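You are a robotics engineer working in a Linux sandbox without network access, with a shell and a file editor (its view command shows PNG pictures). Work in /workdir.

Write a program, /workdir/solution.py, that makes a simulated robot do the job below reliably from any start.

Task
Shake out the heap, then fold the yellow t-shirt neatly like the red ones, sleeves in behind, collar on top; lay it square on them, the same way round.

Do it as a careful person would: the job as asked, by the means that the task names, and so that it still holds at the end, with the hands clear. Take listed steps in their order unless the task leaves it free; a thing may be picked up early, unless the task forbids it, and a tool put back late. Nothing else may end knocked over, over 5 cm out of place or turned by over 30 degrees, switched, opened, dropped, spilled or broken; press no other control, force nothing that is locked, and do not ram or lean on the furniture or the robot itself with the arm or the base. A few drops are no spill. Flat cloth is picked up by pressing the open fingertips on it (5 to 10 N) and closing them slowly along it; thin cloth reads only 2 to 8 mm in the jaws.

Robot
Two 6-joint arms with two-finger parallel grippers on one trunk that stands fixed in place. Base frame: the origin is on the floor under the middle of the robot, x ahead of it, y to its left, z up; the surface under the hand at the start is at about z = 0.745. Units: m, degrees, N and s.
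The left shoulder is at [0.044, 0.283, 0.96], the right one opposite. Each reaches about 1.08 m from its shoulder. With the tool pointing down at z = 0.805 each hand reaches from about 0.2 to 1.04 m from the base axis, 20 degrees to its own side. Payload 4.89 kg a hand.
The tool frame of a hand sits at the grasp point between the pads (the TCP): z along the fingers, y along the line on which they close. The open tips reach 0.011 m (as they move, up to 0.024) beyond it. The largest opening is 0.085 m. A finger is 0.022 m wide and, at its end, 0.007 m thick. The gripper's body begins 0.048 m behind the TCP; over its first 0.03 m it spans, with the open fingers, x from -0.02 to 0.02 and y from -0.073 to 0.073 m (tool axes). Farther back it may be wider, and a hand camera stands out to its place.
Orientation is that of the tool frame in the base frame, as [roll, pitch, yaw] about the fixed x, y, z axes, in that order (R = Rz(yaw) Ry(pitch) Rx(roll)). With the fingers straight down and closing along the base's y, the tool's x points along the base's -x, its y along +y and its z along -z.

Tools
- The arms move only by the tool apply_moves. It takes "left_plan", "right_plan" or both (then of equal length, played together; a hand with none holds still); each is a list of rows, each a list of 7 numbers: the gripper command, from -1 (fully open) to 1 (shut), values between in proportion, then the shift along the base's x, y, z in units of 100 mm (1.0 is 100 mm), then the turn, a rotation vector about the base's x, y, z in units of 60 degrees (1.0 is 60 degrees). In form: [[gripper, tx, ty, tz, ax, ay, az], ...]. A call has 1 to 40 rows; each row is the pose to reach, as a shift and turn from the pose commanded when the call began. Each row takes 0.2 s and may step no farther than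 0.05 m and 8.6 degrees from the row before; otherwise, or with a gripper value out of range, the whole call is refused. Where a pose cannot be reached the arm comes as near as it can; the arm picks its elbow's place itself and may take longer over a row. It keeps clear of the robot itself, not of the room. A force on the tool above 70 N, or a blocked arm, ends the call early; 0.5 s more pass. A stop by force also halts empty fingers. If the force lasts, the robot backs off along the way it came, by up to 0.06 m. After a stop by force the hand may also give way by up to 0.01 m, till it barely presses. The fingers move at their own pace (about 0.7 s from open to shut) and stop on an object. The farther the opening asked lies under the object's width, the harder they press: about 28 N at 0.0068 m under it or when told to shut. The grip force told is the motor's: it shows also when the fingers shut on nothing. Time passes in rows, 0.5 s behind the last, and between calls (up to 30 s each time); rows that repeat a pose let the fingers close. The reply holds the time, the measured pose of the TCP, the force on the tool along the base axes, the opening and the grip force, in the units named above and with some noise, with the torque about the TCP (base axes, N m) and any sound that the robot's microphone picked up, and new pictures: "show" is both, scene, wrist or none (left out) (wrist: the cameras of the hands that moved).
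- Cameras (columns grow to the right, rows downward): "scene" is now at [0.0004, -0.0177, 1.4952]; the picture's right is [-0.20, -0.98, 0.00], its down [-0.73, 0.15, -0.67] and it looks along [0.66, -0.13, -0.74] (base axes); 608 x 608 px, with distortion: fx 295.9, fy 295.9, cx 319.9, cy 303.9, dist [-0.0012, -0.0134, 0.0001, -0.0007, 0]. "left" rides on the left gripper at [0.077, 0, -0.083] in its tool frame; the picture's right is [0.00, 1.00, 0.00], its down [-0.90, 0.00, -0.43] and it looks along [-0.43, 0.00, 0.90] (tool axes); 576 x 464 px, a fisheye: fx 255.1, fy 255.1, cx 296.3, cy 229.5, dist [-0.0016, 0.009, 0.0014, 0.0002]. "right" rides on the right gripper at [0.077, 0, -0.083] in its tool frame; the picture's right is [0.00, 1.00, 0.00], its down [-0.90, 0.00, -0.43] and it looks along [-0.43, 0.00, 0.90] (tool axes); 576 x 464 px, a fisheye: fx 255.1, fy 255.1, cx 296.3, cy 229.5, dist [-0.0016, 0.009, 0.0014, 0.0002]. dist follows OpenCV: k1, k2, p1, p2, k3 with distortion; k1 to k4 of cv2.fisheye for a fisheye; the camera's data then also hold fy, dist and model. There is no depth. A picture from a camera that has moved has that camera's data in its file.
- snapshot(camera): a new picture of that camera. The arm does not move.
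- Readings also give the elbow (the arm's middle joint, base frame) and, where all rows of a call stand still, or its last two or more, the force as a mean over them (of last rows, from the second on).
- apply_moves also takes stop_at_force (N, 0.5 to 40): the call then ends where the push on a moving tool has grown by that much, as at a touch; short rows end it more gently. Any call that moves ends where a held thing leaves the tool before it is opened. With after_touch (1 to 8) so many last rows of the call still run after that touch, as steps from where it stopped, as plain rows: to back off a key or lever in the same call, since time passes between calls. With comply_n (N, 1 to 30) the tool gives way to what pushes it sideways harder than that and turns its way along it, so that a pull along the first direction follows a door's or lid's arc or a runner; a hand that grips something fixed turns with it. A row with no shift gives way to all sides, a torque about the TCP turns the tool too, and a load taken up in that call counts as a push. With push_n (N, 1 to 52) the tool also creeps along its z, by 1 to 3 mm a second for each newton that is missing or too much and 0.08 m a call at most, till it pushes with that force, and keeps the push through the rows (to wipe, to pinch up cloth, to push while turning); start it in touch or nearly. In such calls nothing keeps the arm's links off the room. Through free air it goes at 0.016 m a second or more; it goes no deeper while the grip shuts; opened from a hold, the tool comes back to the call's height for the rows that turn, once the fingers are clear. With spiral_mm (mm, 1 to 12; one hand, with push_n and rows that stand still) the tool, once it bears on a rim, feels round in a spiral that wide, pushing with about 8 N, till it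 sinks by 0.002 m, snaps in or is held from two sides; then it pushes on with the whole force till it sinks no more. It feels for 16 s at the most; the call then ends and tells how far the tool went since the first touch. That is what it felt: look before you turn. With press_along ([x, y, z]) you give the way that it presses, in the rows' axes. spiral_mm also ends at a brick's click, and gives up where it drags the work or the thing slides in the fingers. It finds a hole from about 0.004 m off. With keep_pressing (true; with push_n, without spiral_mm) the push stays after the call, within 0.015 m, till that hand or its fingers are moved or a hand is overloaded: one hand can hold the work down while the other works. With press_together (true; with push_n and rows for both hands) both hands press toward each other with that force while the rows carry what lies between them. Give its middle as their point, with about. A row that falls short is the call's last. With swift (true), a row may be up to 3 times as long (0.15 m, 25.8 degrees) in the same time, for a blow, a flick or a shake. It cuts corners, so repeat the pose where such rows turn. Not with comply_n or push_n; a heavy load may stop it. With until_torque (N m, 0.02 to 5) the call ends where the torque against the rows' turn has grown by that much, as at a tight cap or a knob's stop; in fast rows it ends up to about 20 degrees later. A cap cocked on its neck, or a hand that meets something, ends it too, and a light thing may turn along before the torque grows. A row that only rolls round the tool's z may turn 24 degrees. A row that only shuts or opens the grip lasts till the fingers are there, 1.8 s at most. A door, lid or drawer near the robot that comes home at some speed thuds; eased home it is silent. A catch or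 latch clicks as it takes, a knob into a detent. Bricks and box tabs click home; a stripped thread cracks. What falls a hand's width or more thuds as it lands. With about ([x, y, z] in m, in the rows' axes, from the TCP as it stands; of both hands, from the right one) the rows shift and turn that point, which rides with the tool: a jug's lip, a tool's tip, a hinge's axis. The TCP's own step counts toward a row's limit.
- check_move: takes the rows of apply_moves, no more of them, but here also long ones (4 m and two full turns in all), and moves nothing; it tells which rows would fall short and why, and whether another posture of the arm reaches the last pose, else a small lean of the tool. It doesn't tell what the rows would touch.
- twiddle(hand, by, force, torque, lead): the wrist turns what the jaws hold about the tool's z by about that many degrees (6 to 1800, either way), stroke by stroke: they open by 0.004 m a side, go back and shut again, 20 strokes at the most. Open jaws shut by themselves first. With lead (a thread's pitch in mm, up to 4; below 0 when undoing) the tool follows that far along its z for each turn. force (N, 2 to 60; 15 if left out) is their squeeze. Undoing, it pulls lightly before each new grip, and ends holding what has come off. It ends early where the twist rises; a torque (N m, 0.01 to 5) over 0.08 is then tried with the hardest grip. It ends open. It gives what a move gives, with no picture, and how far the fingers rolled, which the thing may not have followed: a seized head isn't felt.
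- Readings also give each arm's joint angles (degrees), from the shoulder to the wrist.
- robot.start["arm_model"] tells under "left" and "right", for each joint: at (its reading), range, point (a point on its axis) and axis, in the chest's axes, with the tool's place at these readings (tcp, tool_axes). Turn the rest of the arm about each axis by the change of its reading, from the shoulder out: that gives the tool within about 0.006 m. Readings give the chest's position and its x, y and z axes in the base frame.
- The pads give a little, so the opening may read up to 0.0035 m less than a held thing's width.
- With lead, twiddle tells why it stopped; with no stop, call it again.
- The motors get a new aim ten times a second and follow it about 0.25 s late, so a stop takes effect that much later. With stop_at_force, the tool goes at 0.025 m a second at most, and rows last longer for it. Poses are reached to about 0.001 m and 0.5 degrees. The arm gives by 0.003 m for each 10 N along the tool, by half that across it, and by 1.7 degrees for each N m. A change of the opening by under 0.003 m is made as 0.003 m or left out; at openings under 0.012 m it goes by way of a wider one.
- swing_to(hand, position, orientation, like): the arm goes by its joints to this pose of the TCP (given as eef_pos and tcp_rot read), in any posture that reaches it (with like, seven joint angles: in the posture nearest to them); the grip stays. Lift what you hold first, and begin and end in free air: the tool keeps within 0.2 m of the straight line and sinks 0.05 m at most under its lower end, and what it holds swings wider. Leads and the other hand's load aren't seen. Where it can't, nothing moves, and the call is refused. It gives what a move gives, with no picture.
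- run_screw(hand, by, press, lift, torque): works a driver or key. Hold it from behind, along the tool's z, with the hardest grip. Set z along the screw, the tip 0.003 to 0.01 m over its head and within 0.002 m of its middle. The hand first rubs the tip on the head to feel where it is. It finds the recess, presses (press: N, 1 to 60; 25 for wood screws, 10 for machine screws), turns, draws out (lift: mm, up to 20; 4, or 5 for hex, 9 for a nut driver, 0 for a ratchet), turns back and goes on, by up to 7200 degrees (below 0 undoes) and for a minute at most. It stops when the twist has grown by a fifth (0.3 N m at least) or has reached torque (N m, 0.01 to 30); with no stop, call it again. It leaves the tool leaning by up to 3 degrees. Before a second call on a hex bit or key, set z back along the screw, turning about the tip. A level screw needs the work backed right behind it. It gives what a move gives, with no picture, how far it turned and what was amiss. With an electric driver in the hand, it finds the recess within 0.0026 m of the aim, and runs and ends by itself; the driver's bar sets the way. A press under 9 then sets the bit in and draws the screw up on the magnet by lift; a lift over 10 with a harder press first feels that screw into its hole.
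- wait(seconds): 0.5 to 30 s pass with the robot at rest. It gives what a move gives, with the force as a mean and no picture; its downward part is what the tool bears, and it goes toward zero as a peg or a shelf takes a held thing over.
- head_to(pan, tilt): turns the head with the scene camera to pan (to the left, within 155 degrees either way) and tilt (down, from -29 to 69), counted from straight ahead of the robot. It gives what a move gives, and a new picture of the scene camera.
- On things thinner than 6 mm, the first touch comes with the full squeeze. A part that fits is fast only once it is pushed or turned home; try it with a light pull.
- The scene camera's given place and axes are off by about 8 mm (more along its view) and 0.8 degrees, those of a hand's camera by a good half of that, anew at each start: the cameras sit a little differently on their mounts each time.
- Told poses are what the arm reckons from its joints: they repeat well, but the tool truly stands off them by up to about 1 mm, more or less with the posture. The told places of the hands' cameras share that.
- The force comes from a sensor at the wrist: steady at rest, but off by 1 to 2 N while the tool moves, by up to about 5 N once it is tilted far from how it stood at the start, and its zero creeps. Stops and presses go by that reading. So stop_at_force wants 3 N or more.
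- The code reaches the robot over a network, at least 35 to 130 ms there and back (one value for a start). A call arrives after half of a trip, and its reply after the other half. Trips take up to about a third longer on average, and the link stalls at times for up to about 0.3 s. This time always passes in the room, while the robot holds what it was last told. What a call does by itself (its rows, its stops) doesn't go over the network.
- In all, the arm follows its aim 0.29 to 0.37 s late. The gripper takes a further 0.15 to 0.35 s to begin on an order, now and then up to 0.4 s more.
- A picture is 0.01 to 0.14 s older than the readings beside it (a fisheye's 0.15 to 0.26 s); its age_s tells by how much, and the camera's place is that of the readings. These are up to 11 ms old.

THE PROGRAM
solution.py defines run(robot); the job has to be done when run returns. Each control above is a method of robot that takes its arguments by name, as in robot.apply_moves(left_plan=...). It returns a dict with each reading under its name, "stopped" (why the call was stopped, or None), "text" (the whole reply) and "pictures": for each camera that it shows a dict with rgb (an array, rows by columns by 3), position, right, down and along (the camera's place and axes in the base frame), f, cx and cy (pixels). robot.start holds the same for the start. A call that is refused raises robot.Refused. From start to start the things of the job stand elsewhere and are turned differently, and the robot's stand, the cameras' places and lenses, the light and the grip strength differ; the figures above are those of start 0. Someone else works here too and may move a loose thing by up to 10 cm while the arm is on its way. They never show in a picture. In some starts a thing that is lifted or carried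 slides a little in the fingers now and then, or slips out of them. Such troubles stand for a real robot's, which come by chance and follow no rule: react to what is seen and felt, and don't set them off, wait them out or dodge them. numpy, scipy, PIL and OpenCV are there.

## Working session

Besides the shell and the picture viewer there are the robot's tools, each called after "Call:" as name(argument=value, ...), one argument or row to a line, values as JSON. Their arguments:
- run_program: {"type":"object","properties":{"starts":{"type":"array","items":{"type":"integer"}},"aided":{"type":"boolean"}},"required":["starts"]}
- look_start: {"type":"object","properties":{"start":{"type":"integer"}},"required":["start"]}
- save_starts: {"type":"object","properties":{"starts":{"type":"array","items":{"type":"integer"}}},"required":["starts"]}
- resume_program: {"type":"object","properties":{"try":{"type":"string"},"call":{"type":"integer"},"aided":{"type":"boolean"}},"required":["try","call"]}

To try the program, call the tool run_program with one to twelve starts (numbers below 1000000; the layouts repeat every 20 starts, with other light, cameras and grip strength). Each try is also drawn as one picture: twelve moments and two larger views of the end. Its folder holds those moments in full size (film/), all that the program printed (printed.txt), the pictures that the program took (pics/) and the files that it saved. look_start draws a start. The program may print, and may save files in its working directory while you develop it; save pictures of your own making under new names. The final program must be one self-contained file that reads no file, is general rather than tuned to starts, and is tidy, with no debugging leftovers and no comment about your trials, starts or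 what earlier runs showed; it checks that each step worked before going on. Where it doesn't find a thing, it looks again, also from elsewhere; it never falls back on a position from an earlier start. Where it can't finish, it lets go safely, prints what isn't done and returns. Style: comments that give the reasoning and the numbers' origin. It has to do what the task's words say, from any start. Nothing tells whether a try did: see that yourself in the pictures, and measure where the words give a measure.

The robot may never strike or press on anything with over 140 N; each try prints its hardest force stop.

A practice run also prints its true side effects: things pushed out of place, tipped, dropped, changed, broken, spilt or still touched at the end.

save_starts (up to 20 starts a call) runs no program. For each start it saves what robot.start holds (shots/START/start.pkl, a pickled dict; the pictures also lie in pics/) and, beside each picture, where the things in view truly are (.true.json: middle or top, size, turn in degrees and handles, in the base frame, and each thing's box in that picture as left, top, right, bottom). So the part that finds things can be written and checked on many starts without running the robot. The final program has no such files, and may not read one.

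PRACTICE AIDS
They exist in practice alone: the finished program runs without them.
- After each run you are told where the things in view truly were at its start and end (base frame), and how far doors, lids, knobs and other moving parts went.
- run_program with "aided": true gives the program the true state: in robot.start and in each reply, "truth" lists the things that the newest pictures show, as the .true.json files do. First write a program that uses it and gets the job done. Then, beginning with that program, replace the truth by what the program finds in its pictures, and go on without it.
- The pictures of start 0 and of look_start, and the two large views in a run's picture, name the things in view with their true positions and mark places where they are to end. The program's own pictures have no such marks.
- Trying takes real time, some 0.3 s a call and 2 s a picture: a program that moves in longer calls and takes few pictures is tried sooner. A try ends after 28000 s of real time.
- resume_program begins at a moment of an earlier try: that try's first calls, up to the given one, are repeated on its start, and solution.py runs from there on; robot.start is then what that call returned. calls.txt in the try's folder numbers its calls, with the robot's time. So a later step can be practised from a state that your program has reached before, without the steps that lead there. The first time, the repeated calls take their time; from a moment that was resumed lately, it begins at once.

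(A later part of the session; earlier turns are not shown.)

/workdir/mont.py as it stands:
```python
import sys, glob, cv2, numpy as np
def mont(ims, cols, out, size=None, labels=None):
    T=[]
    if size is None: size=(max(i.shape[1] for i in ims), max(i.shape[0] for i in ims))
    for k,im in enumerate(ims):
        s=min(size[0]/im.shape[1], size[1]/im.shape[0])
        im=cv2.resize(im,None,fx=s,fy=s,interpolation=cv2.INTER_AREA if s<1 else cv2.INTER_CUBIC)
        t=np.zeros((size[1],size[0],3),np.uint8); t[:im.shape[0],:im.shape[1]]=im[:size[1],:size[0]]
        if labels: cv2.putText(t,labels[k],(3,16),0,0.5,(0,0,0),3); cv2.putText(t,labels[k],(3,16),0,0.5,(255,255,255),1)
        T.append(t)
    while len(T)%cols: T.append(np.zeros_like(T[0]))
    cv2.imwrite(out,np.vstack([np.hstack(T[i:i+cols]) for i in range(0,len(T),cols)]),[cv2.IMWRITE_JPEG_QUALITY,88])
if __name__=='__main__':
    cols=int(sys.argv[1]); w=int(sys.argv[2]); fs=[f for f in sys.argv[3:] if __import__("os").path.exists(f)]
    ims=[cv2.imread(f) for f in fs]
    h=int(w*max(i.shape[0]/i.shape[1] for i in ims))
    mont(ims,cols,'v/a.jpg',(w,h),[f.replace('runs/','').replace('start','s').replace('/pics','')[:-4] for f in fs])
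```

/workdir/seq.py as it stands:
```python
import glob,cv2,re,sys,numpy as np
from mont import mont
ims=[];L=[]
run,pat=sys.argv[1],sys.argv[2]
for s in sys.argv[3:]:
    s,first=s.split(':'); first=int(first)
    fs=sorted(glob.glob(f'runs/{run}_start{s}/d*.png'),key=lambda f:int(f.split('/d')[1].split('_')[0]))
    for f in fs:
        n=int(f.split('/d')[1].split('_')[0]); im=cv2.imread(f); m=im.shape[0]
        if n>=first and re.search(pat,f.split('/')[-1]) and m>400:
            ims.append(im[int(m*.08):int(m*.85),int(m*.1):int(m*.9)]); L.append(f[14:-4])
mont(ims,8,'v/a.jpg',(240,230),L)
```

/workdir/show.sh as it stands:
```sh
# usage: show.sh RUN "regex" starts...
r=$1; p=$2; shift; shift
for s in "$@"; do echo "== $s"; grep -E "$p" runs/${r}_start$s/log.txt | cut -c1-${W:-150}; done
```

View /workdir/v/a.jpg

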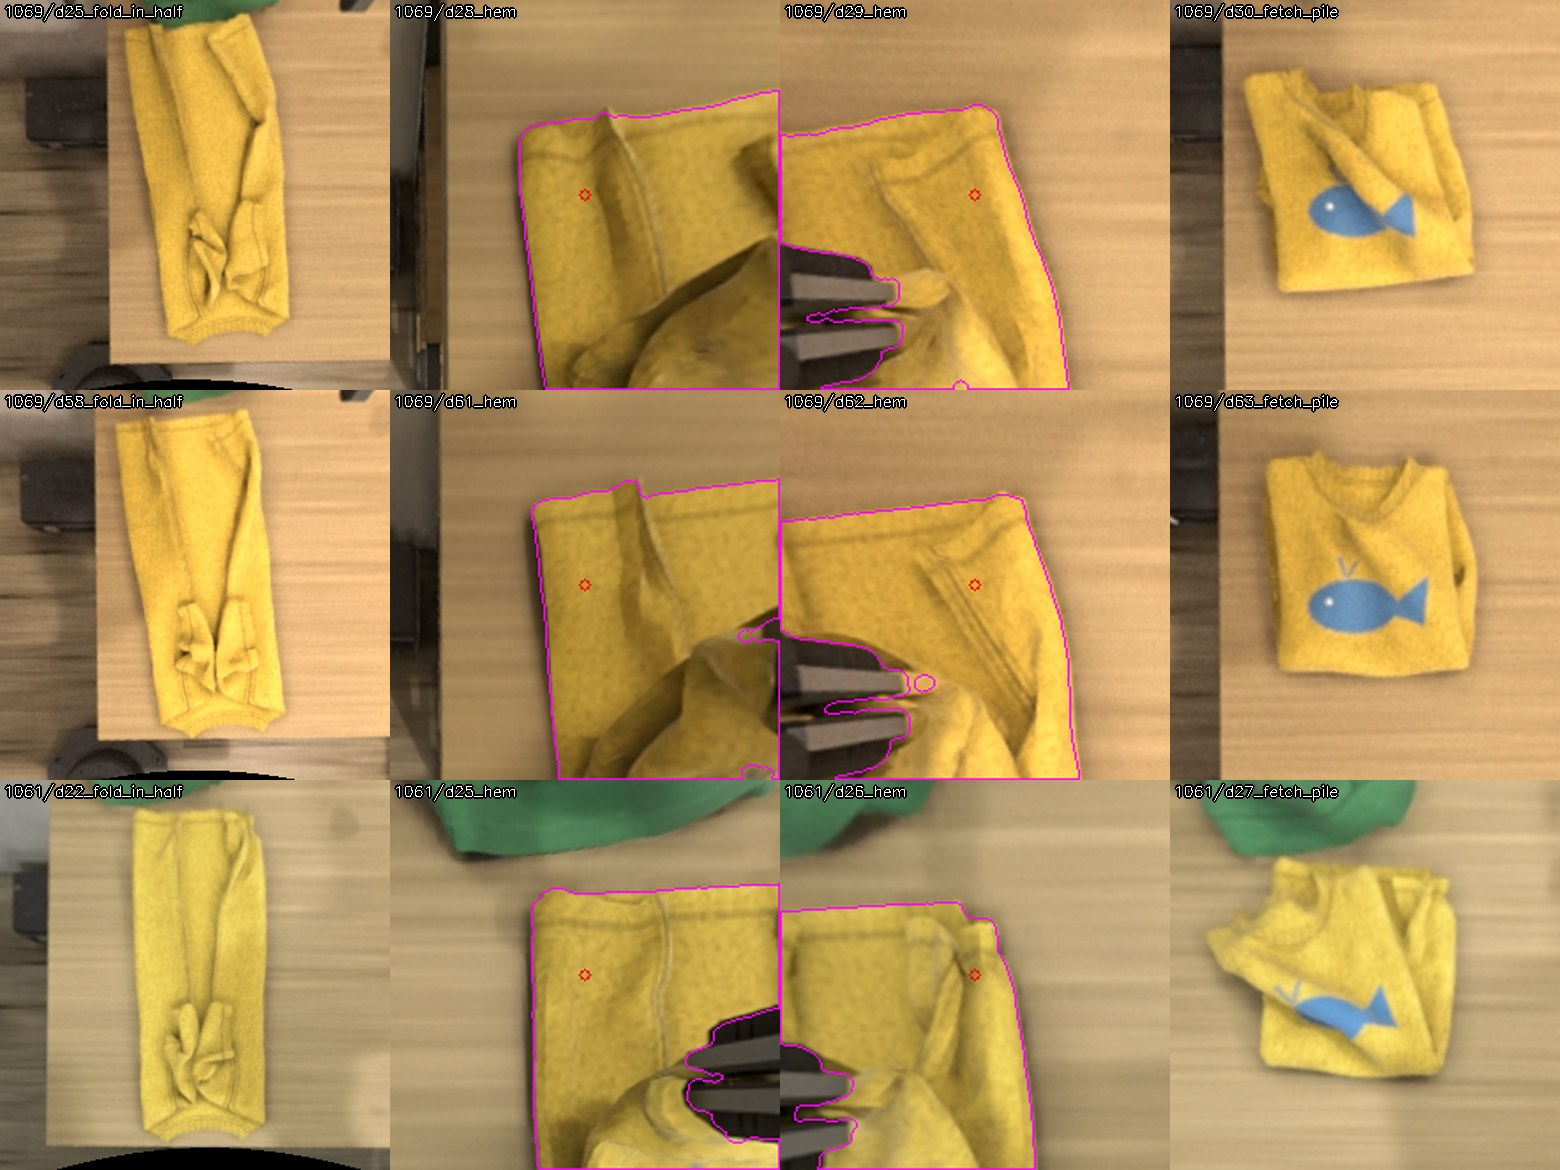

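```bash
cd /workdir && python3 - <<'E'
import cv2,glob
from mont import mont
ims=[];L=[]
for s in (1075,1076,1078,1079):
    for f in sorted(glob.glob(f'runs/049_start{s}/d*.png')):
        if any(k in f for k in ('fold_in_half','fetch_pile','stack')):
            im=cv2.imread(f); m=im.shape[0]
            im=im[int(m*.27):int(m*.73),int(m*.27):int(m*.73)] if 'half' not in f else im[int(m*.15):int(m*.85),int(m*.15):int(m*.85)]
            ims.append(im); L.append(f[14:-4])
print(L)
mont(ims,6,'v/a.jpg',(300,300),L)
E
W=200 sh show.sh 049 "packet|  off" 1064 1066 1072 1075 1078 1079
```

```text
['1075/d22_fold_in_half', '1075/d27_fetch_pile', '1075/d33_stack', '1075/d34_stack', '1075/d35_stack', '1075/d36_stack', '1076/d22_fold_in_half', '1076/d27_fetch_pile', '1076/d33_stack', '1076/d34_stack', '1076/d35_stack', '1076/d36_stack', '1078/d22_fold_in_half', '1078/d27_fetch_pile', '1078/d33_stack', '1078/d34_stack', '1078/d35_stack', '1078/d36_stack', '1079/d22_fold_in_half', '1079/d27_fetch_pile', '1079/d33_stack', '1079/d34_stack', '1079/d35_stack', '1079/d36_stack']
== 1064
packet [0.62, -0.095] 28.432 [0.204, 0.234] out 0.007 fill 0.983 print [0.007, -0.048]
packet [0.622, -0.094] 28.87 [0.205, 0.235] out 0.007 fill 0.98 print [0.008, -0.048]
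packet [0.484, -0.449] -0.998 [0.212, 0.235] out 0.005 fill 0.956 print [0.004, -0.06]
  off 0.008 [0.001, 0.004]
packet [0.473, -0.558] -2.947 [0.214, 0.237] out 0.007 fill 0.95 print [0.002, -0.059]
  off 0.014 [0.005, -0.003]
== 1066
packet [0.764, -0.083] -11.802 [0.202, 0.23] out 0.004 fill 0.986 print [0.006, -0.046]
packet [0.764, -0.082] -12.77 [0.204, 0.23] out 0.004 fill 0.98 print [0.007, -0.046]
packet [0.605, -0.378] 1.967 [0.208, 0.235] out 0.002 fill 0.969 print [0.003, -0.06]
  off 0.012 [0.005, 0.005]
packet [0.654, -0.471] -0.524 [0.207, 0.237] out 0.003 fill 0.973 print [0.002, -0.059]
  off 0.016 [0.004, -0.011]
== 1072
packet [0.564, -0.148] 26.847 [0.213, 0.234] out 0.002 fill 0.982 print [0.009, -0.054]
packet [0.566, -0.145] 26.72 [0.212, 0.235] out 0.002 fill 0.982 print [0.009, -0.054]
packet [0.406, -0.496] -1.833 [0.207, 0.236] out 0.007 fill 0.987 print [0.007, -0.06]
  off 0.01 [-0.002, 0.004]
packet [0.395, -0.605] -4.81 [0.207, 0.238] out 0.006 fill 0.984 print [0.008, -0.06]
  off 0.017 [0.004, -0.005]
== 1075
packet [0.807, -0.176] 16.204 [0.206, 0.226] out 0.004 fill 0.979 print [0.011, -0.046]
packet [0.812, -0.174] 16.032 [0.206, 0.228] out 0.005 fill 0.978 print [0.011, -0.047]
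packet [0.663, -0.379] 1.261 [0.208, 0.223] out 0.015 fill 0.974 print [0.004, -0.064]
  off 0.012 [0.006, 0.01]
packet [0.675, -0.613] -4.442 [0.208, 0.225] out 0.015 fill 0.974 print [0.004, -0.063]
  off 0.017 [0.005, -0.003]
== 1078
packet [0.771, -0.013] 22.012 [0.204, 0.239] out 0.006 fill 0.948 print [0.011, -0.037]
packet [0.77, -0.011] 21.503 [0.204, 0.239] out 0.006 fill 0.947 print [0.011, -0.037]
packet [0.86, -0.253] 0.393 [0.209, 0.239] out 0.005 fill 0.943 print [0.013, -0.049]
  off 0.009 [-0.005, 0.004]
packet [0.928, -0.387] -0.813 [0.207, 0.237] out 0.009 fill 0.963 print [0.006, -0.044]
  off 0.009 [-0.006, -0.001]
== 1079
packet [0.822, -0.117] -10.636 [0.204, 0.23] out 0.008 fill 0.986 print [0.01, -0.048]
packet [0.823, -0.114] -12.042 [0.203, 0.232] out 0.01 fill 0.986 print [0.01, -0.048]
packet [0.619, -0.377] 3.701 [0.224, 0.238] out 0.007 fill 0.94 print [0.014, -0.069]
  off 0.017 [0.0, 0.002]
packet [0.672, -0.481] -2.492 [0.224, 0.239] out 0.006 fill 0.945 print [0.013, -0.068]
  off 0.017 [0.002, -0.007]
```

View /workdir/v/a.jpg

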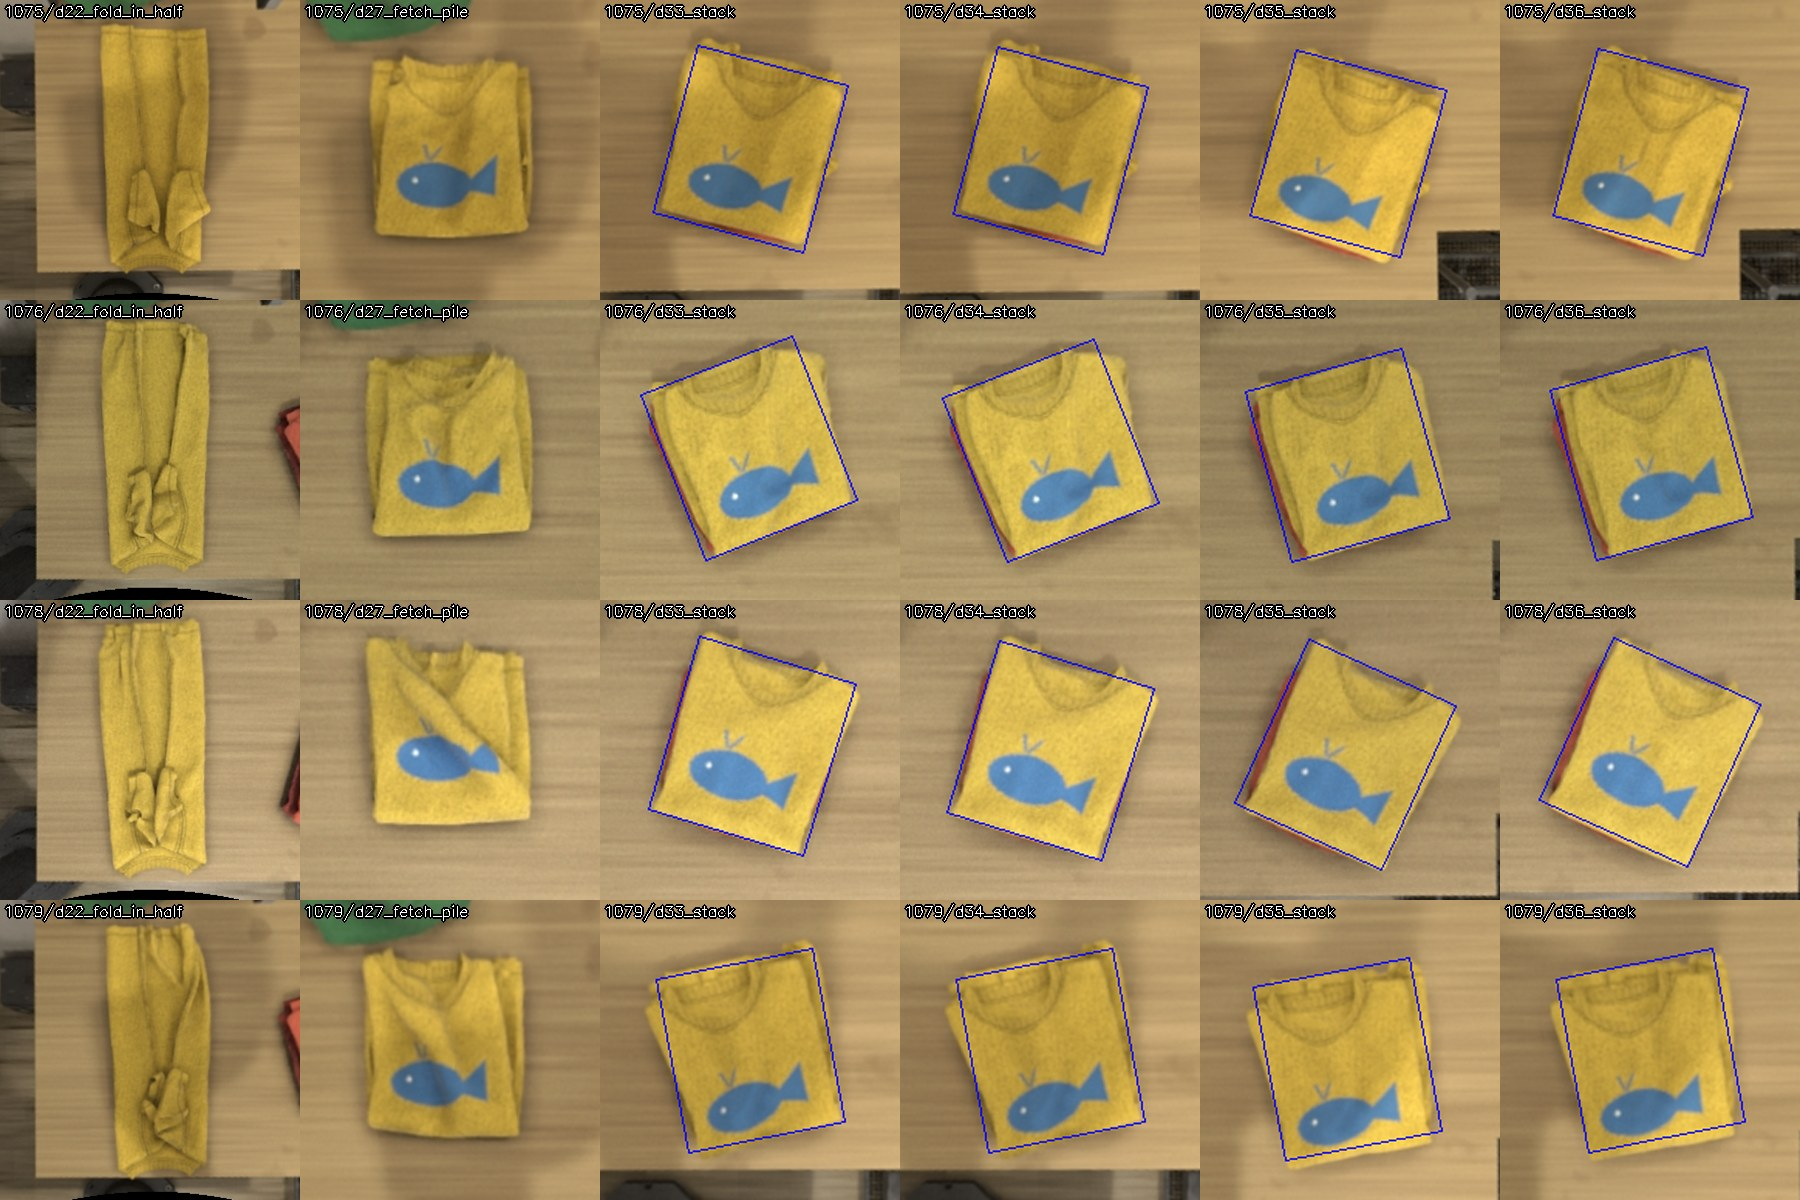

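```bash
cd /workdir && python3 - <<'E'
import glob,re
rows=[]
for f in sorted(glob.glob('runs/0[3-4]*_start*/log.txt')):
    step=None; pre=None; post=[]; strip=None
    def flush():
        if pre: rows.append((pre[3],f[5:-8],strip,pre,post[:1],post[-1:]))
    for l in open(f):
        if l.startswith('STEP'):
            step=l.split()[1]
            if step=='shake_out': flush(); pre=None; post=[]
        if l.startswith('strip'): strip=l.split()[-1]
        m=re.match(r'packet \[.*?\] \S+ \[(\S+), (\S+)\] out (\S+) fill (\S+)',l)
        if m:
            v=tuple(map(float,m.groups()))
            if step in('carry','fetch_pile'): pre=v
            else: post.append(v)
    flush()
rows.sort()
print(len(rows))
for r in rows[:32]: print(*r[1:])
print()
for r in sorted([r for r in rows if r[5]],key=lambda r:-r[5][0][2])[:14]: print(*r[1:])
E
```

```text
99
044_start1001 0.099 (0.258, 0.223, 0.022, 0.828) [] []
031_start49 0.121 (0.277, 0.227, 0.02, 0.85) [] []
049_start1061 0.101 (0.249, 0.226, 0.018, 0.864) [] []
032_start76 0.103 (0.232, 0.223, 0.012, 0.88) [] []
049_start1069 0.108 (0.216, 0.241, 0.005, 0.894) [] []
049_start1069 0.108 (0.229, 0.227, 0.006, 0.913) [] []
030_start49 0.117 (0.242, 0.235, 0.016, 0.915) [] []
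031_start25 0.11 (0.212, 0.247, 0.019, 0.915) [] []
041_start61 0.102 (0.198, 0.244, 0.006, 0.918) [] []
032_start89 0.106 (0.222, 0.237, 0.012, 0.936) [(0.245, 0.249, 0.016, 0.843)] [(0.245, 0.249, 0.016, 0.843)]
045_start1029 0.109 (0.217, 0.236, 0.005, 0.943) [(0.217, 0.236, 0.007, 0.943)] [(0.226, 0.231, 0.006, 0.928)]
030_start69 0.132 (0.239, 0.238, 0.013, 0.945) [] []
030_start29 0.105 (0.225, 0.231, 0.004, 0.946) [] []
034_start115 0.106 (0.205, 0.223, 0.013, 0.946) [(0.187, 0.222, 0.008, 0.933)] [(0.218, 0.229, 0.013, 0.941)]
049_start1078 0.104 (0.204, 0.239, 0.006, 0.947) [(0.209, 0.239, 0.005, 0.943)] [(0.207, 0.237, 0.009, 0.963)]
034_start63 0.105 (0.198, 0.232, 0.003, 0.948) [(0.2, 0.237, 0.003, 0.981)] [(0.199, 0.239, 0.003, 0.987)]
044_start1004 0.109 (0.211, 0.245, 0.005, 0.948) [(0.22, 0.236, 0.01, 0.969)] [(0.222, 0.238, 0.007, 0.972)]
030_start22 0.109 (0.212, 0.239, 0.003, 0.95) [(0.205, 0.232, 0.002, 0.957)] [(0.221, 0.231, 0.006, 0.966)]
034_start136 0.107 (0.208, 0.231, 0.005, 0.951) [(0.206, 0.221, 0.005, 0.934)] [(0.226, 0.231, 0.004, 0.953)]
030_start38 0.1 (0.215, 0.242, 0.011, 0.952) [(0.246, 0.237, 0.01, 0.896)] [(0.251, 0.228, 0.013, 0.92)]
045_start1030 0.107 (0.21, 0.228, 0.006, 0.952) [(0.23, 0.235, 0.006, 0.945)] [(0.23, 0.237, 0.006, 0.947)]
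031_start38 0.112 (0.22, 0.24, 0.013, 0.957) [(0.236, 0.236, 0.008, 0.936)] [(0.236, 0.236, 0.008, 0.936)]
034_start80 0.108 (0.206, 0.225, 0.009, 0.958) [(0.208, 0.237, 0.009, 0.968)] [(0.209, 0.24, 0.01, 0.965)]
032_start53 0.104 (0.203, 0.243, 0.013, 0.96) [(0.2, 0.241, 0.003, 0.999)] [(0.2, 0.243, 0.002, 0.998)]
034_start209 0.121 (0.233, 0.236, 0.008, 0.96) [(0.234, 0.237, 0.004, 0.957)] [(0.234, 0.233, 0.005, 0.966)]
030_start20 0.109 (0.206, 0.24, 0.012, 0.963) [(0.225, 0.238, 0.007, 0.949)] [(0.225, 0.238, 0.007, 0.949)]
044_start1009 0.111 (0.225, 0.231, 0.007, 0.963) [(0.232, 0.232, 0.006, 0.97)] [(0.242, 0.218, 0.01, 0.943)]
045_start1022 0.104 (0.202, 0.236, 0.004, 0.963) [(0.196, 0.236, 0.007, 0.964)] [(0.225, 0.238, 0.008, 0.945)]
032_start109 0.101 (0.193, 0.228, 0.004, 0.964) [(0.192, 0.228, 0.008, 0.967)] [(0.199, 0.225, 0.004, 0.894)]
033_start189 0.111 (0.216, 0.227, 0.009, 0.965) [(0.219, 0.23, 0.005, 0.966)] [(0.228, 0.22, 0.005, 0.932)]
044_start1008 0.103 (0.201, 0.238, 0.002, 0.965) [(0.21, 0.238, 0.004, 0.955)] [(0.21, 0.237, 0.005, 0.954)]
045_start1018 0.105 (0.207, 0.23, 0.012, 0.968) [(0.219, 0.229, 0.009, 0.955)] [(0.219, 0.233, 0.006, 0.952)]

032_start89 0.106 (0.222, 0.237, 0.012, 0.936) [(0.245, 0.249, 0.016, 0.843)] [(0.245, 0.249, 0.016, 0.843)]
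049_start1075 0.107 (0.206, 0.228, 0.005, 0.978) [(0.208, 0.223, 0.015, 0.974)] [(0.208, 0.225, 0.015, 0.974)]
031_start21 0.11 (0.218, 0.237, 0.004, 0.972) [(0.241, 0.24, 0.01, 0.934)] [(0.241, 0.239, 0.014, 0.929)]
034_start115 0.106 (0.205, 0.223, 0.013, 0.946) [(0.187, 0.222, 0.008, 0.933)] [(0.218, 0.229, 0.013, 0.941)]
030_start38 0.1 (0.215, 0.242, 0.011, 0.952) [(0.246, 0.237, 0.01, 0.896)] [(0.251, 0.228, 0.013, 0.92)]
034_start57 0.097 (0.19, 0.226, 0.004, 0.981) [(0.212, 0.228, 0.012, 0.943)] [(0.217, 0.228, 0.012, 0.94)]
034_start62 0.106 (0.208, 0.24, 0.002, 0.977) [(0.196, 0.238, 0.008, 0.953)] [(0.229, 0.241, 0.011, 0.942)]
049_start1063 0.101 (0.2, 0.231, 0.005, 0.985) [(0.199, 0.231, 0.01, 0.973)] [(0.198, 0.23, 0.011, 0.983)]
034_start80 0.108 (0.206, 0.225, 0.009, 0.958) [(0.208, 0.237, 0.009, 0.968)] [(0.209, 0.24, 0.01, 0.965)]
044_start1009 0.111 (0.225, 0.231, 0.007, 0.963) [(0.232, 0.232, 0.006, 0.97)] [(0.242, 0.218, 0.01, 0.943)]
044_start1009 0.108 (0.215, 0.233, 0.004, 0.972) [(0.219, 0.228, 0.005, 0.961)] [(0.236, 0.224, 0.01, 0.94)]
049_start1078 0.104 (0.204, 0.239, 0.006, 0.947) [(0.209, 0.239, 0.005, 0.943)] [(0.207, 0.237, 0.009, 0.963)]
030_start56 0.101 (0.211, 0.244, 0.005, 0.969) [(0.227, 0.231, 0.009, 0.951)] [(0.227, 0.231, 0.009, 0.946)]
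045_start1049 0.11 (0.213, 0.244, 0.002, 0.969) [(0.214, 0.244, 0.006, 0.938)] [(0.241, 0.228, 0.009, 0.894)]
```

```bash
cd /workdir && for d in 044_start1001 041_start61 045_start1022 045_start1012 032_start76; do echo == $d; awk '/STEP fold_in_half/,/packet/' runs/$d/log.txt | cut -c1-200 | grep -E "mv|packet|pull" | head -11 | tail -8; done; python3 - <<'E'
import glob,re
# left pinch width at closing, after lifting; final lean; fill
rows=[]
for f in sorted(glob.glob('runs/04*_start*/log.txt')+glob.glob('runs/03[4-9]*_start*/log.txt')):
    L=open(f).read().split('\n')
    for i,l in enumerate(L):
        if l.startswith('  pull') and 'array' in l:
            try:
                def w(s): return [float(x) for x in re.findall(r'\], (0\.\d+)\)',s)]
                mv=[s for s in L[i:i+14] if s.startswith('   mv')]
                pk=[s for s in L[i:i+20] if s.startswith('packet')][0]
                lean=re.findall(r"\], (\[-?\d+, -?\d+\])",mv[3])
                rows.append((float(re.search(r'fill (\S+)',pk)[1]),f[5:-8],l.split()[1],w(L[i-1]),w(mv[0]),lean,re.search(r'\] \S+ (\[.*?\]) out',pk)[1]))
            except Exception as e: pass
rows.sort()
for r in rows: print(*r)
E
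```

```text
== 044_start1001
   mv59 t=164.3 r=1040 1 ('l', [0.4937, 0.0378, 0.7728], [0, 0], [1.7, 0.9, 6.5], 0.0023) ('r', [0.5039, -0.1089, 0.7734], [0, 5], [0.8, 0.4, 7.1], 0.0043)  
  pull 0 0.0 [array([8., 0.]), array([5.65685425, 5.65685425])]
   mv60 t=168.1 r=1082 14 ('l', [0.8274, 0.0576, 0.8756], [0, 0], [0.2, -0.3, -0.6], 0.0023) ('r', [0.8362, -0.0909, 0.8754], [0, 8], [0.0, 0.6, -0.4], 0.0043)  
   mv61 t=169.7 r=1102 4 ('l', [0.8729, 0.0663, 0.789], [6, 6], [-0.5, -0.3, 0.2], 0.0023) ('r', [0.884, -0.0801, 0.7889], [0, 8], [-0.4, 0.3, 1.3], 0.0043)  
   mv62 t=171.3 r=1118 1 ('l', [0.8728, 0.0664, 0.7908], [6, 6], [0.2, -0.3, -0.5], 0.0223) ('r', [0.884, -0.0801, 0.7901], [0, 8], [0.3, 0.8, 0.2], 0.0223)  
   mv63 t=172.8 r=1133 3 ('l', [0.9341, 0.0729, 0.8055], [16, 0], [-0.8, -0.4, -0.3], 0.0223) ('r', [0.9447, -0.0772, 0.8037], [11, 11], [-0.8, 0.9, 0.3], 0.0223)  
   mv64 t=177.5 r=1157 19 ('l', [0.5961, 0.3402, 1.0936], [0, 0], [-0.5, 0.1, -1.0], 0.0851) ('r', [0.7797, -0.0513, 1.1429], [11, 5], [-0.2, 0.7, -0.2], 0.0848)  
packet [0.84, 0.02] 21.727 [0.258, 0.223] out 0.022 fill 0.828 print [-0.007, -0.043]
== 041_start61
   mv4 t=161.7 r=581 2 ('l', [0.4811, 0.0657, 0.7712], [0, 0], [0.2, 1.1, 6.7], 0.04) ('r', [0.5029, -0.0733, 0.7723], [0, 5], [-0.6, 0.1, 2.8], 0.04)   RED [0.675, -0.451]
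   mv5 t=162.7 r=586 1 ('l', [0.481, 0.0657, 0.7712], [0, 0], [0.3, 0.9, 6.8], 0.04) ('r', [0.5026, -0.0733, 0.7718], [0, 5], [-0.4, -0.1, 6.0], 0.04)   RED [0.675, -0.451]
   mv6 t=168.4 r=622 1 ('l', [0.4816, 0.0653, 0.7729], [0, 0], [0.9, 0.2, 10.3], 0.0045) ('r', [0.5033, -0.0724, 0.7733], [0, 5], [0.6, 0.5, 8.7], 0.0029)   RED [0.675, -0.451]
  pull 0 0.0 [array([8., 0.]), array([5.65685425, 5.65685425])]
   mv7 t=172.3 r=648 14 ('l', [0.8322, 0.0757, 0.8802], [0, 0], [0.2, 0.4, 0.2], 0.0032) ('r', [0.8375, -0.0654, 0.8762], [0, 8], [-0.7, 0.7, -0.5], 0.0029)   RED [0.675, -0.451]
   mv8 t=174.1 r=661 4 ('l', [0.8755, 0.0801, 0.7878], [8, 0], [0.3, -0.2, 2.1], 0.0032) ('r', [0.882, -0.061, 0.7894], [0, 8], [-0.8, 0.4, 1.7], 0.0029)   RED [0.675, -0.451]
   mv9 t=175.7 r=671 1 ('l', [0.8754, 0.0797, 0.7898], [8, 0], [-0.4, -0.1, 0.6], 0.0224) ('r', [0.8817, -0.0609, 0.7901], [0, 8], [-0.3, 0.0, 0.6], 0.0218)   RED [0.675, -0.451]
   mv10 t=177.3 r=680 3 ('l', [0.9374, 0.0825, 0.8045], [16, 0], [-0.8, 1.2, -0.5], 0.0224) ('r', [0.9429, -0.0601, 0.8045], [11, 11], [-0.3, -0.2, 0.3], 0.0218)  
== 045_start1022
   mv59 t=158.6 r=895 12 ('r', [0.4298, -0.0892, 0.8454], [0, 0], [0.8, -0.1, -0.3], 0.0504)  
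   mv60 t=159.8 r=896 2 ('r', [0.4241, -0.0882, 0.8004], [0, 0], [0.6, 0.1, -0.4], 0.0504)  
   mv61 t=161.7 r=904 2 ('r', [0.4244, -0.0889, 0.7705], [0, 0], [1.1, -0.6, 0.7], 0.0504)  
   mv62 t=162.7 r=913 1 ('r', [0.4245, -0.0887, 0.7695], [0, 0], [0.1, -0.3, 2.8], 0.0504)  
   mv63 t=163.6 r=922 1 ('r', [0.4247, -0.0885, 0.769], [0, 0], [0.1, -0.4, 4.7], 0.0507)  
   mv64 t=169.4 r=987 1 ('r', [0.4259, -0.0875, 0.7722], [0, 0], [0.3, 0.8, 12.1], 0.0064)  
   mv65 t=174.0 r=1035 19 ('r', [0.6397, -0.0963, 1.3366], [16, 0], [-0.8, -0.6, -0.6], 0.0053)  
   mv66 t=176.6 r=1060 9 ('r', [0.6401, -0.0967, 1.3373], [16, 0], [-1.1, -0.4, -0.6], 0.0053)  
== 045_start1012
   mv60 t=170.1 r=1009 1 ('l', [0.2485, -0.08, 0.7742], [0, -30], [0.5, -0.4, 7.5], 0.0047) ('r', [0.2563, -0.2266, 0.7747], [0, -25], [1.7, 0.5, 10.7], 0.0067)  
  pull 0 0.0 [array([ 11.3137085, -11.3137085]), array([0., 0.])]
   mv61 t=174.2 r=1064 15 ('l', [0.5805, -0.0855, 0.8756], [6, -6], [0.6, -0.2, 1.1], 0.004) ('r', [0.5848, -0.2337, 0.8741], [0, 0], [-0.7, 0.9, -0.2], 0.0032)  
   mv62 t=176.1 r=1089 4 ('l', [0.6261, -0.0766, 0.7887], [11, -11], [0.5, -0.3, 2.0], 0.004) ('r', [0.6322, -0.2266, 0.7889], [0, 0], [-0.5, 0.9, 1.8], 0.0032)  
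   mv63 t=177.7 r=1111 1 ('l', [0.626, -0.0766, 0.7927], [11, -11], [0.6, -0.1, 0.1], 0.022) ('r', [0.6322, -0.2266, 0.7889], [0, 0], [-0.2, 0.0, 0.4], 0.0225)  
   mv64 t=179.1 r=1128 3 ('l', [0.6871, -0.0753, 0.8063], [22, -12], [0.5, -0.3, 0.2], 0.022) ('r', [0.697, -0.2261, 0.8035], [0, 0], [-0.2, 0.0, -0.5], 0.0225)  
   mv65 t=183.8 r=1147 19 ('l', [0.3476, 0.1941, 1.0934], [0, 0], [-0.2, 0.5, -0.6], 0.0853) ('r', [0.6062, -0.1596, 1.1436], [0, 0], [-0.2, -0.2, -0.2], 0.0853)  
packet [0.592, -0.165] 31.692 [0.207, 0.234] out 0.002 fill 0.979 print [0.01, -0.055]
== 032_start76
   mv60 t=178.2 r=909 1 ('l', [0.5134, -0.1697, 0.773], [11, -10], [-1.2, 0.0, 3.9], 0.0403) ('r', [0.6164, -0.2737, 0.772], [-4, 3], [0.0, -0.5, 4.3], 0.0403)   RED [0.968, -0.348]
   mv61 t=183.8 r=967 1 ('l', [0.5136, -0.1699, 0.7744], [11, -10], [0.5, -0.1, 7.0], 0.0026) ('r', [0.6167, -0.2733, 0.7733], [-4, 3], [1.2, 0.1, 6.8], 0.0036)   RED [0.968, -0.348]
  pull 0
   mv62 t=188.2 r=1045 14 ('l', [0.7468, 0.0696, 0.8745], [30, 17], [-0.7, 2.3, 0.2], 0.0023) ('r', [0.8563, -0.0256, 0.8787], [0, 16], [1.0, 0.2, 0.3], 0.0033)   RED [0.968, -0.348]
   mv63 t=190.8 r=1087 5 ('l', [0.7754, 0.1081, 0.7831], [30, 17], [0.7, 2.6, 1.2], 0.0023) ('r', [0.8858, 0.0097, 0.7864], [0, 25], [1.6, 0.4, 3.1], 0.0033)   RED [0.968, -0.348]
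   mv64 t=192.2 r=1103 1 ('l', [0.7756, 0.1082, 0.7929], [30, 17], [0.5, 2.3, -0.2], 0.0215) ('r', [0.8866, 0.0099, 0.7933], [0, 25], [1.4, 0.7, 0.6], 0.0224)   RED [0.968, -0.348]
   mv65 t=194.6 r=1126 4 ('l', [0.8167, 0.1549, 0.8058], [43, 18], [-0.2, 2.2, -0.9], 0.0215) ('r', [0.9241, 0.0557, 0.8066], [17, 30], [0.7, 0.2, 1.4], 0.0224)   RED [0.968, -0.348]
   mv66 t=199.9 r=1160 23 ('l', [0.3913, 0.0935, 1.0922], [6, 6], [0.0, 0.3, 0.3], 0.0851) ('r', [0.7473, 0.0024, 1.1429], [10, 6], [0.3, 0.6, 0.6], 0.0848)  
0.828 044_start1001 0 [0.0023, 0.0043] [0.0023, 0.0043] ['[16, 0]', '[11, 11]'] [0.258, 0.223]
0.864 049_start1061 0 [0.0056, 0.0053] [0.0025, 0.0045] ['[16, 0]', '[11, 11]'] [0.249, 0.226]
0.894 049_start1069 0.105 [0.0036, 0.0043] [0.0029, 0.0043] ['[17, -30]', '[0, 0]'] [0.216, 0.241]
0.913 049_start1069 0.105 [0.0029, 0.0043] [0.0024, 0.0043] ['[30, -17]', '[0, 0]'] [0.229, 0.227]
0.918 041_start61 0 [0.0045, 0.0029] [0.0032, 0.0029] ['[16, 0]', '[11, 11]'] [0.198, 0.244]
0.943 045_start1029 0.07 [0.0043, 0.0043] [0.004, 0.0043] ['[30, -17]', '[0, 0]'] [0.217, 0.236]
0.946 034_start115 0 [0.0044, 0.006] [0.004, 0.0048] ['[22, -12]', '[8, 0]'] [0.205, 0.223]
0.948 034_start63 0 [0.0065, 0.0049] [0.0049, 0.004] ['[22, -12]', '[0, 0]'] [0.198, 0.232]
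0.948 044_start1004 0 [0.0037, 0.0041] [0.0037, 0.0041] ['[25, 0]', '[0, 0]'] [0.211, 0.245]
0.948 049_start1078 0.07 [0.0029, 0.0041] [0.0023, 0.0041] ['[35, 0]', '[0, 25]'] [0.204, 0.239]
0.951 034_start136 0.035 [0.0041, 0.0041] [0.0037, 0.0041] ['[43, 18]', '[12, 22]'] [0.208, 0.231]
0.952 045_start1030 0 [0.0053, 0.0043] [0.005, 0.0043] ['[8, 0]', '[0, 8]'] [0.21, 0.228]
0.958 034_start80 0 [0.0048, 0.0068] [0.0044, 0.0064] ['[16, 0]', '[0, 8]'] [0.206, 0.225]
0.96 034_start209 0.105 [0.0029, 0.0065] [0.0029, 0.0057] ['[30, -17]', '[0, 0]'] [0.233, 0.236]
0.963 044_start1009 0.105 [0.0032, 0.0067] [0.0032, 0.0064] ['[30, -17]', '[0, 0]'] [0.225, 0.231]
0.963 045_start1022 0 [0.0067, 0.0064] [0.0059, 0.0048] ['[16, 0]', '[6, 6]'] [0.202, 0.236]
0.965 044_start1008 0 [0.004, 0.0043] [0.004, 0.0036] ['[22, -12]', '[0, 0]'] [0.201, 0.238]
0.968 045_start1018 0.035 [0.0048, 0.0045] [0.0026, 0.0038] ['[47, 0]', '[11, 11]'] [0.207, 0.23]
0.969 045_start1049 0.07 [0.0036, 0.0044] [0.0032, 0.0044] ['[17, -30]', '[0, 0]'] [0.213, 0.244]
0.97 042_start61 0 [0.0029, 0.0038] [0.0026, 0.0038] ['[16, 0]', '[11, 11]'] [0.2, 0.229]
0.97 045_start1049 0.105 [0.0024, 0.0032] [0.002, 0.0032] ['[17, -30]', '[0, 16]'] [0.205, 0.225]
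0.971 044_start1011 0 [0.0044, 0.0065] [0.0032, 0.006] ['[16, 0]', '[0, 0]'] [0.207, 0.233]
0.971 045_start1013 0 [0.006, 0.0029] [0.0043, 0.0029] ['[25, 0]', '[6, 6]'] [0.21, 0.23]
0.972 044_start1002 0 [0.0048, 0.004] [0.004, 0.0036] ['[22, -12]', '[0, 0]'] [0.212, 0.235]
0.972 044_start1009 0.105 [0.0045, 0.0067] [0.0038, 0.0061] ['[30, -17]', '[0, 0]'] [0.215, 0.233]
0.973 045_start1014 0 [0.0067, 0.0071] [0.0048, 0.0067] ['[8, 0]', '[0, 8]'] [0.215, 0.238]
0.974 049_start1061 0 [0.0031, 0.0039] [0.0031, 0.0039] ['[16, 0]', '[11, 11]'] [0.206, 0.232]
0.975 034_start68 0 [0.0042, 0.0061] [0.0023, 0.0046] ['[25, 0]', '[0, 0]'] [0.219, 0.24]
0.975 044_start1001 0 [0.0049, 0.0049] [0.0043, 0.0049] ['[16, 0]', '[11, 11]'] [0.202, 0.239]
0.976 034_start115 0 [0.0052, 0.0056] [0.0052, 0.0048] ['[30, -17]', '[6, 6]'] [0.202, 0.232]
0.977 034_start62 0 [0.0029, 0.0041] [0.0019, 0.0041] ['[22, -12]', '[0, 0]'] [0.208, 0.24]
0.977 044_start1007 0 [0.0062, 0.0043] [0.0047, 0.0043] ['[11, -11]', '[0, 0]'] [0.208, 0.237]
0.979 045_start1012 0 [0.0047, 0.0067] [0.004, 0.0032] ['[22, -12]', '[0, 0]'] [0.207, 0.234]
0.979 045_start1019 0 [0.004, 0.0036] [0.004, 0.0036] ['[22, -12]', '[6, 6]'] [0.212, 0.233]
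0.979 049_start1075 0 [0.0037, 0.0037] [0.0033, 0.0037] ['[30, -17]', '[0, 0]'] [0.206, 0.226]
0.981 034_start57 0 [0.004, 0.0036] [0.0036, 0.0036] ['[30, -17]', '[0, 0]'] [0.19, 0.226]
0.981 043_start61 0 [0.0045, 0.0048] [0.0035, 0.0045] ['[16, 0]', '[11, 11]'] [0.2, 0.23]
0.981 049_start1077 0 [0.0028, 0.0043] [0.0025, 0.004] ['[22, -12]', '[0, 0]'] [0.201, 0.237]
0.982 049_start1062 0 [0.0069, 0.0056] [0.0048, 0.0048] ['[22, -12]', '[0, 0]'] [0.215, 0.229]
0.982 049_start1072 0 [0.0044, 0.0048] [0.0044, 0.0041] ['[25, 0]', '[6, 6]'] [0.213, 0.234]
0.983 044_start1000 0 [0.0029, 0.0044] [0.0025, 0.0025] ['[22, -12]', '[0, 0]'] [0.213, 0.238]
0.983 049_start1064 0 [0.0061, 0.004] [0.004, 0.0036] ['[22, -12]', '[0, 0]'] [0.204, 0.234]
0.986 049_start1063 0 [0.006, 0.0053] [0.0048, 0.0024] ['[22, -12]', '[0, 0]'] [0.199, 0.23]
0.986 049_start1066 0 [0.004, 0.0045] [0.0025, 0.004] ['[16, 0]', '[6, 6]'] [0.202, 0.23]
0.986 049_start1079 0 [0.0037, 0.0043] [0.0028, 0.0043] ['[22, -12]', '[6, 6]'] [0.204, 0.23]
0.987 049_start1077 0 [0.0037, 0.0059] [0.0019, 0.0043] ['[22, -12]', '[0, 0]'] [0.212, 0.234]
0.988 045_start1017 0 [0.0041, 0.0041] [0.0037, 0.0041] ['[22, -12]', '[0, 0]'] [0.21, 0.246]
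0.988 049_start1076 0.035 [0.0053, 0.0045] [0.0045, 0.0045] ['[43, 18]', '[12, 22]'] [0.211, 0.23]
0.989 039_start79 0 [0.004, 0.0043] [0.0036, 0.004] ['[22, -12]', '[6, 6]'] [0.194, 0.228]
0.989 044_start1006 0 [0.0048, 0.004] [0.0048, 0.0036] ['[11, -11]', '[0, 0]'] [0.193, 0.23]
0.993 040_start79 0 [0.0032, 0.0032] [0.0032, 0.0032] ['[22, -12]', '[6, 6]'] [0.192, 0.226]
0.993 044_start1005 0 [0.0037, 0.0052] [0.0033, 0.0048] ['[22, -12]', '[0, 0]'] [0.188, 0.226]
0.994 045_start1012 0 [0.0053, 0.0035] [0.0027, 0.0032] ['[22, -12]', '[0, 0]'] [0.202, 0.232]
0.994 045_start1016 0.07 [0.0039, 0.0069] [0.0037, 0.006] ['[35, 0]', '[11, 11]'] [0.214, 0.231]
0.995 034_start74 0 [0.0035, 0.004] [0.0035, 0.0035] ['[16, 0]', '[0, 8]'] [0.207, 0.233]
0.996 044_start1003 0 [0.0056, 0.0043] [0.0056, 0.0024] ['[22, -12]', '[0, 0]'] [0.198, 0.236]
0.996 045_start1015 0 [0.0064, 0.0035] [0.0049, 0.0035] ['[30, -17]', '[0, 0]'] [0.206, 0.236]
0.997 044_start1010 0 [0.0044, 0.0044] [0.0036, 0.0044] ['[8, 0]', '[0, 8]'] [0.195, 0.231]
1.0 034_start79 0 [0.0043, 0.004] [0.0043, 0.004] ['[22, -12]', '[8, 0]'] [0.194, 0.223]
```

```bash
cd /workdir && for s in 1061 1062 1063 1064 1066 1072 1075 1076 1077 1078 1079; do echo == $s; grep -A3 "  slide" runs/049_start$s/log.txt | grep -v slide | sed -n '2p;3p;6p;7p' | cut -c1-120; grep "  lean" runs/049_start$s/log.txt; done; grep -n "REACH" src/c_kin.py; python3 - <<'E'
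import glob,re
for s in (1062,):
    print(''.join(l for l in open(f'/workdir/runs/049_start{s}/log.txt') if l.startswith(('STEP','SETBACK'))))
E
python3 seq.py 049 "shake_out|lay_flat|left" 1062:37
```

```text
== 1061
   mv171 t=470.0 r=2747 3 ('r', [0.6786, -0.5964, 0.7596], [-3, -12], [-0.9, 1.3, 0.1], 0.0851)  
   mv172 t=474.6 r=2750 19 ('r', [0.6489, -0.5026, 0.8353], [-3, -12], [-0.5, 0.4, -0.3], 0.0851)  
   mv185 t=514.4 r=2877 3 ('r', [0.654, -0.1818, 0.761], [-6, -24], [-1.4, 0.8, 0.3], 0.0851)  
   mv186 t=519.2 r=2892 20 ('r', [0.6905, -0.2874, 0.8362], [-6, -24], [-1.2, 0.3, 0.3], 0.0851)  
  lean 0.0
== 1062
   mv68 t=187.7 r=999 3 ('r', [0.6328, -0.6759, 0.7571], [0, 0], [0.3, 0.9, 0.6], 0.0853)  
   mv69 t=192.4 r=1004 20 ('r', [0.6238, -0.5511, 0.8324], [0, 0], [0.5, -0.1, 0.2], 0.0853)  
   mv84 t=233.3 r=1274 3 ('r', [0.7019, -0.2428, 0.7605], [-11, -22], [-0.2, 1.6, -1.1], 0.0853)  
   mv85 t=238.2 r=1347 21 ('r', [0.7162, -0.3726, 0.8348], [-11, -22], [0.1, 1.5, -1.9], 0.0853)  
  lean 0.0
== 1063
   mv68 t=189.3 r=1096 3 ('r', [0.6951, -0.7102, 0.7581], [0, 0], [0.1, -0.4, 0.4], 0.0852)  
   mv69 t=194.6 r=1103 23 ('r', [0.6017, -0.573, 0.8334], [0, 0], [0.0, 0.5, 0.0], 0.0852)  
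   mv82 t=233.8 r=1401 3 ('r', [0.4565, -0.3029, 0.7607], [11, -23], [-0.8, 0.3, 0.7], 0.0852)  
   mv83 t=239.2 r=1490 23 ('r', [0.5528, -0.4429, 0.8358], [11, -23], [-1.2, 0.4, -0.2], 0.0852)  
  lean 10.0
== 1064
   mv66 t=190.9 r=1207 3 ('r', [0.4538, -0.7137, 0.7593], [-5, -11], [1.5, -1.4, -1.3], 0.0848)  
   mv67 t=195.5 r=1213 19 ('r', [0.4421, -0.6053, 0.835], [-5, -11], [1.1, -1.2, -0.9], 0.0848)  
   mv81 t=238.0 r=1620 3 ('r', [0.5018, -0.2912, 0.7601], [-10, -23], [2.1, -1.5, -1.3], 0.0853)  
   mv82 t=242.8 r=1683 20 ('r', [0.5232, -0.4143, 0.8348], [-10, -23], [2.2, -1.3, -2.5], 0.0853)  
  lean -3.23
== 1066
   mv68 t=182.9 r=974 3 ('r', [0.7347, -0.6086, 0.758], [0, 0], [-0.5, 0.6, 0.8], 0.0853)  
   mv69 t=187.5 r=979 19 ('r', [0.663, -0.5333, 0.8331], [0, 0], [-0.5, 0.3, -0.5], 0.0853)  
   mv83 t=228.9 r=1218 3 ('l', [0.5282, -0.2445, 0.7603], [5, -24], [0.3, 0.1, 1.4], 0.0853)  
   mv84 t=233.6 r=1252 20 ('l', [0.6097, -0.3237, 0.8353], [5, -24], [1.0, 0.4, 0.6], 0.0853)  
  lean -1.64
== 1072
   mv69 t=194.8 r=1193 3 ('r', [0.3767, -0.7545, 0.7579], [0, 0], [0.2, -0.6, 0.5], 0.0847)  
   mv70 t=199.4 r=1199 19 ('r', [0.3699, -0.6441, 0.8332], [0, 0], [0.7, -0.3, 0.2], 0.0847)  
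   mv84 t=244.0 r=1659 3 ('r', [0.4208, -0.3372, 0.7607], [-8, -24], [-0.2, -1.5, 0.7], 0.0853)  
   mv85 t=248.8 r=1734 20 ('r', [0.4353, -0.4497, 0.8356], [-8, -24], [-0.7, -2.7, 0.4], 0.0853)  
  lean 7.218
== 1075
   mv69 t=192.4 r=1073 3 ('r', [0.6811, -0.7635, 0.7602], [-3, -12], [0.6, 0.2, 0.1], 0.0851)  
   mv70 t=198.8 r=1083 28 ('r', [0.6253, -0.5378, 0.835], [-3, -12], [0.3, 0.5, -0.4], 0.0851)  
   mv84 t=243.4 r=1628 3 ('r', [0.6528, -0.2259, 0.7598], [-7, -24], [-0.2, 0.0, 0.8], 0.0851)  
   mv85 t=249.9 r=1730 29 ('r', [0.7216, -0.4667, 0.8352], [-7, -24], [0.5, 0.4, 0.2], 0.0851)  
  lean 0.0
== 1076
   mv67 t=215.3 r=1161 6 ('r', [1.0674, -0.45, 0.7617], [31, -16], [-0.8, -0.8, -1.1], 0.0848)  
   mv68 t=219.7 r=1166 18 ('r', [1.0224, -0.3741, 0.8363], [31, -16], [-1.0, -0.7, -0.7], 0.0848)  
   mv81 t=260.9 r=1512 3 ('r', [0.7649, -0.1784, 0.761], [23, -10], [-1.1, -0.9, -0.1], 0.0851)  
   mv82 t=265.5 r=1568 19 ('r', [0.826, -0.2669, 0.8359], [23, -10], [-0.9, -0.5, -0.4], 0.0851)  
  lean 3.385
== 1077
   mv67 t=180.8 r=991 3 ('r', [0.6673, -0.7788, 0.7579], [0, 0], [-0.1, -0.1, 0.0], 0.0853)  
   mv68 t=186.7 r=997 26 ('r', [0.5663, -0.5871, 0.8337], [0, 0], [0.1, 0.0, -0.2], 0.0853)  
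   mv82 t=224.5 r=1226 3 ('r', [0.5131, -0.276, 0.7606], [-1, -25], [-1.0, -0.7, 0.0], 0.0853)  
   mv83 t=230.5 r=1283 27 ('r', [0.6228, -0.4688, 0.8354], [-1, -25], [-1.0, -0.6, -0.3], 0.0853)  
  lean 0.0
  lean 6.252
== 1078
   mv70 t=206.1 r=1148 3 ('r', [1.0028, -0.495, 0.7621], [15, -31], [-3.3, -0.4, 3.3], 0.0853)  
   mv71 t=211.0 r=1157 21 ('r', [0.9332, -0.3913, 0.8359], [15, -31], [-2.4, 0.8, 1.7], 0.0853)  
   mv86 t=255.9 r=1633 3 ('r', [0.7727, -0.1186, 0.7601], [12, -22], [-2.2, 0.8, 2.8], 0.0847)  
   mv87 t=261.1 r=1710 22 ('r', [0.856, -0.2382, 0.8352], [12, -22], [-1.7, 0.1, 0.9], 0.0847)  
  lean 5.0
== 1079
   mv68 t=192.0 r=1094 3 ('r', [0.7566, -0.6183, 0.7584], [0, 0], [0.2, 0.2, 0.3], 0.0849)  
   mv69 t=196.8 r=1100 20 ('r', [0.6731, -0.5261, 0.8332], [0, 0], [-0.2, 0.5, -0.2], 0.0849)  
   mv82 t=236.9 r=1398 3 ('r', [0.546, -0.2358, 0.7619], [4, -25], [-0.1, 0.7, -0.6], 0.0849)  
   mv83 t=241.9 r=1467 21 ('r', [0.6369, -0.331, 0.8367], [4, -25], [0.1, 1.1, -1.0], 0.0849)  
  lean -1.426
10:REACH = 1.0                # from those axes, the table can be pinched this far away without strain
STEP survey 0.0
STEP shake_out 13.3
STEP lay_flat 73.5
STEP fold_left_side 103.6
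STEP fold_right_side 125.9
STEP fold_in_half 150.5
STEP fetch_pile 172.6
STEP carry 192.4
STEP square_up 223.0
STEP return_pile 228.2
STEP pat_flat 241.7
SETBACK pat_flat Spoilt('the shirt does not lie square on the pile')
STEP shake_out 277.6
STEP lay_flat 675.2
SETBACK lay_flat Spoilt('the hem does not show')
STEP shake_out 684.8
STEP lay_flat 765.2
```

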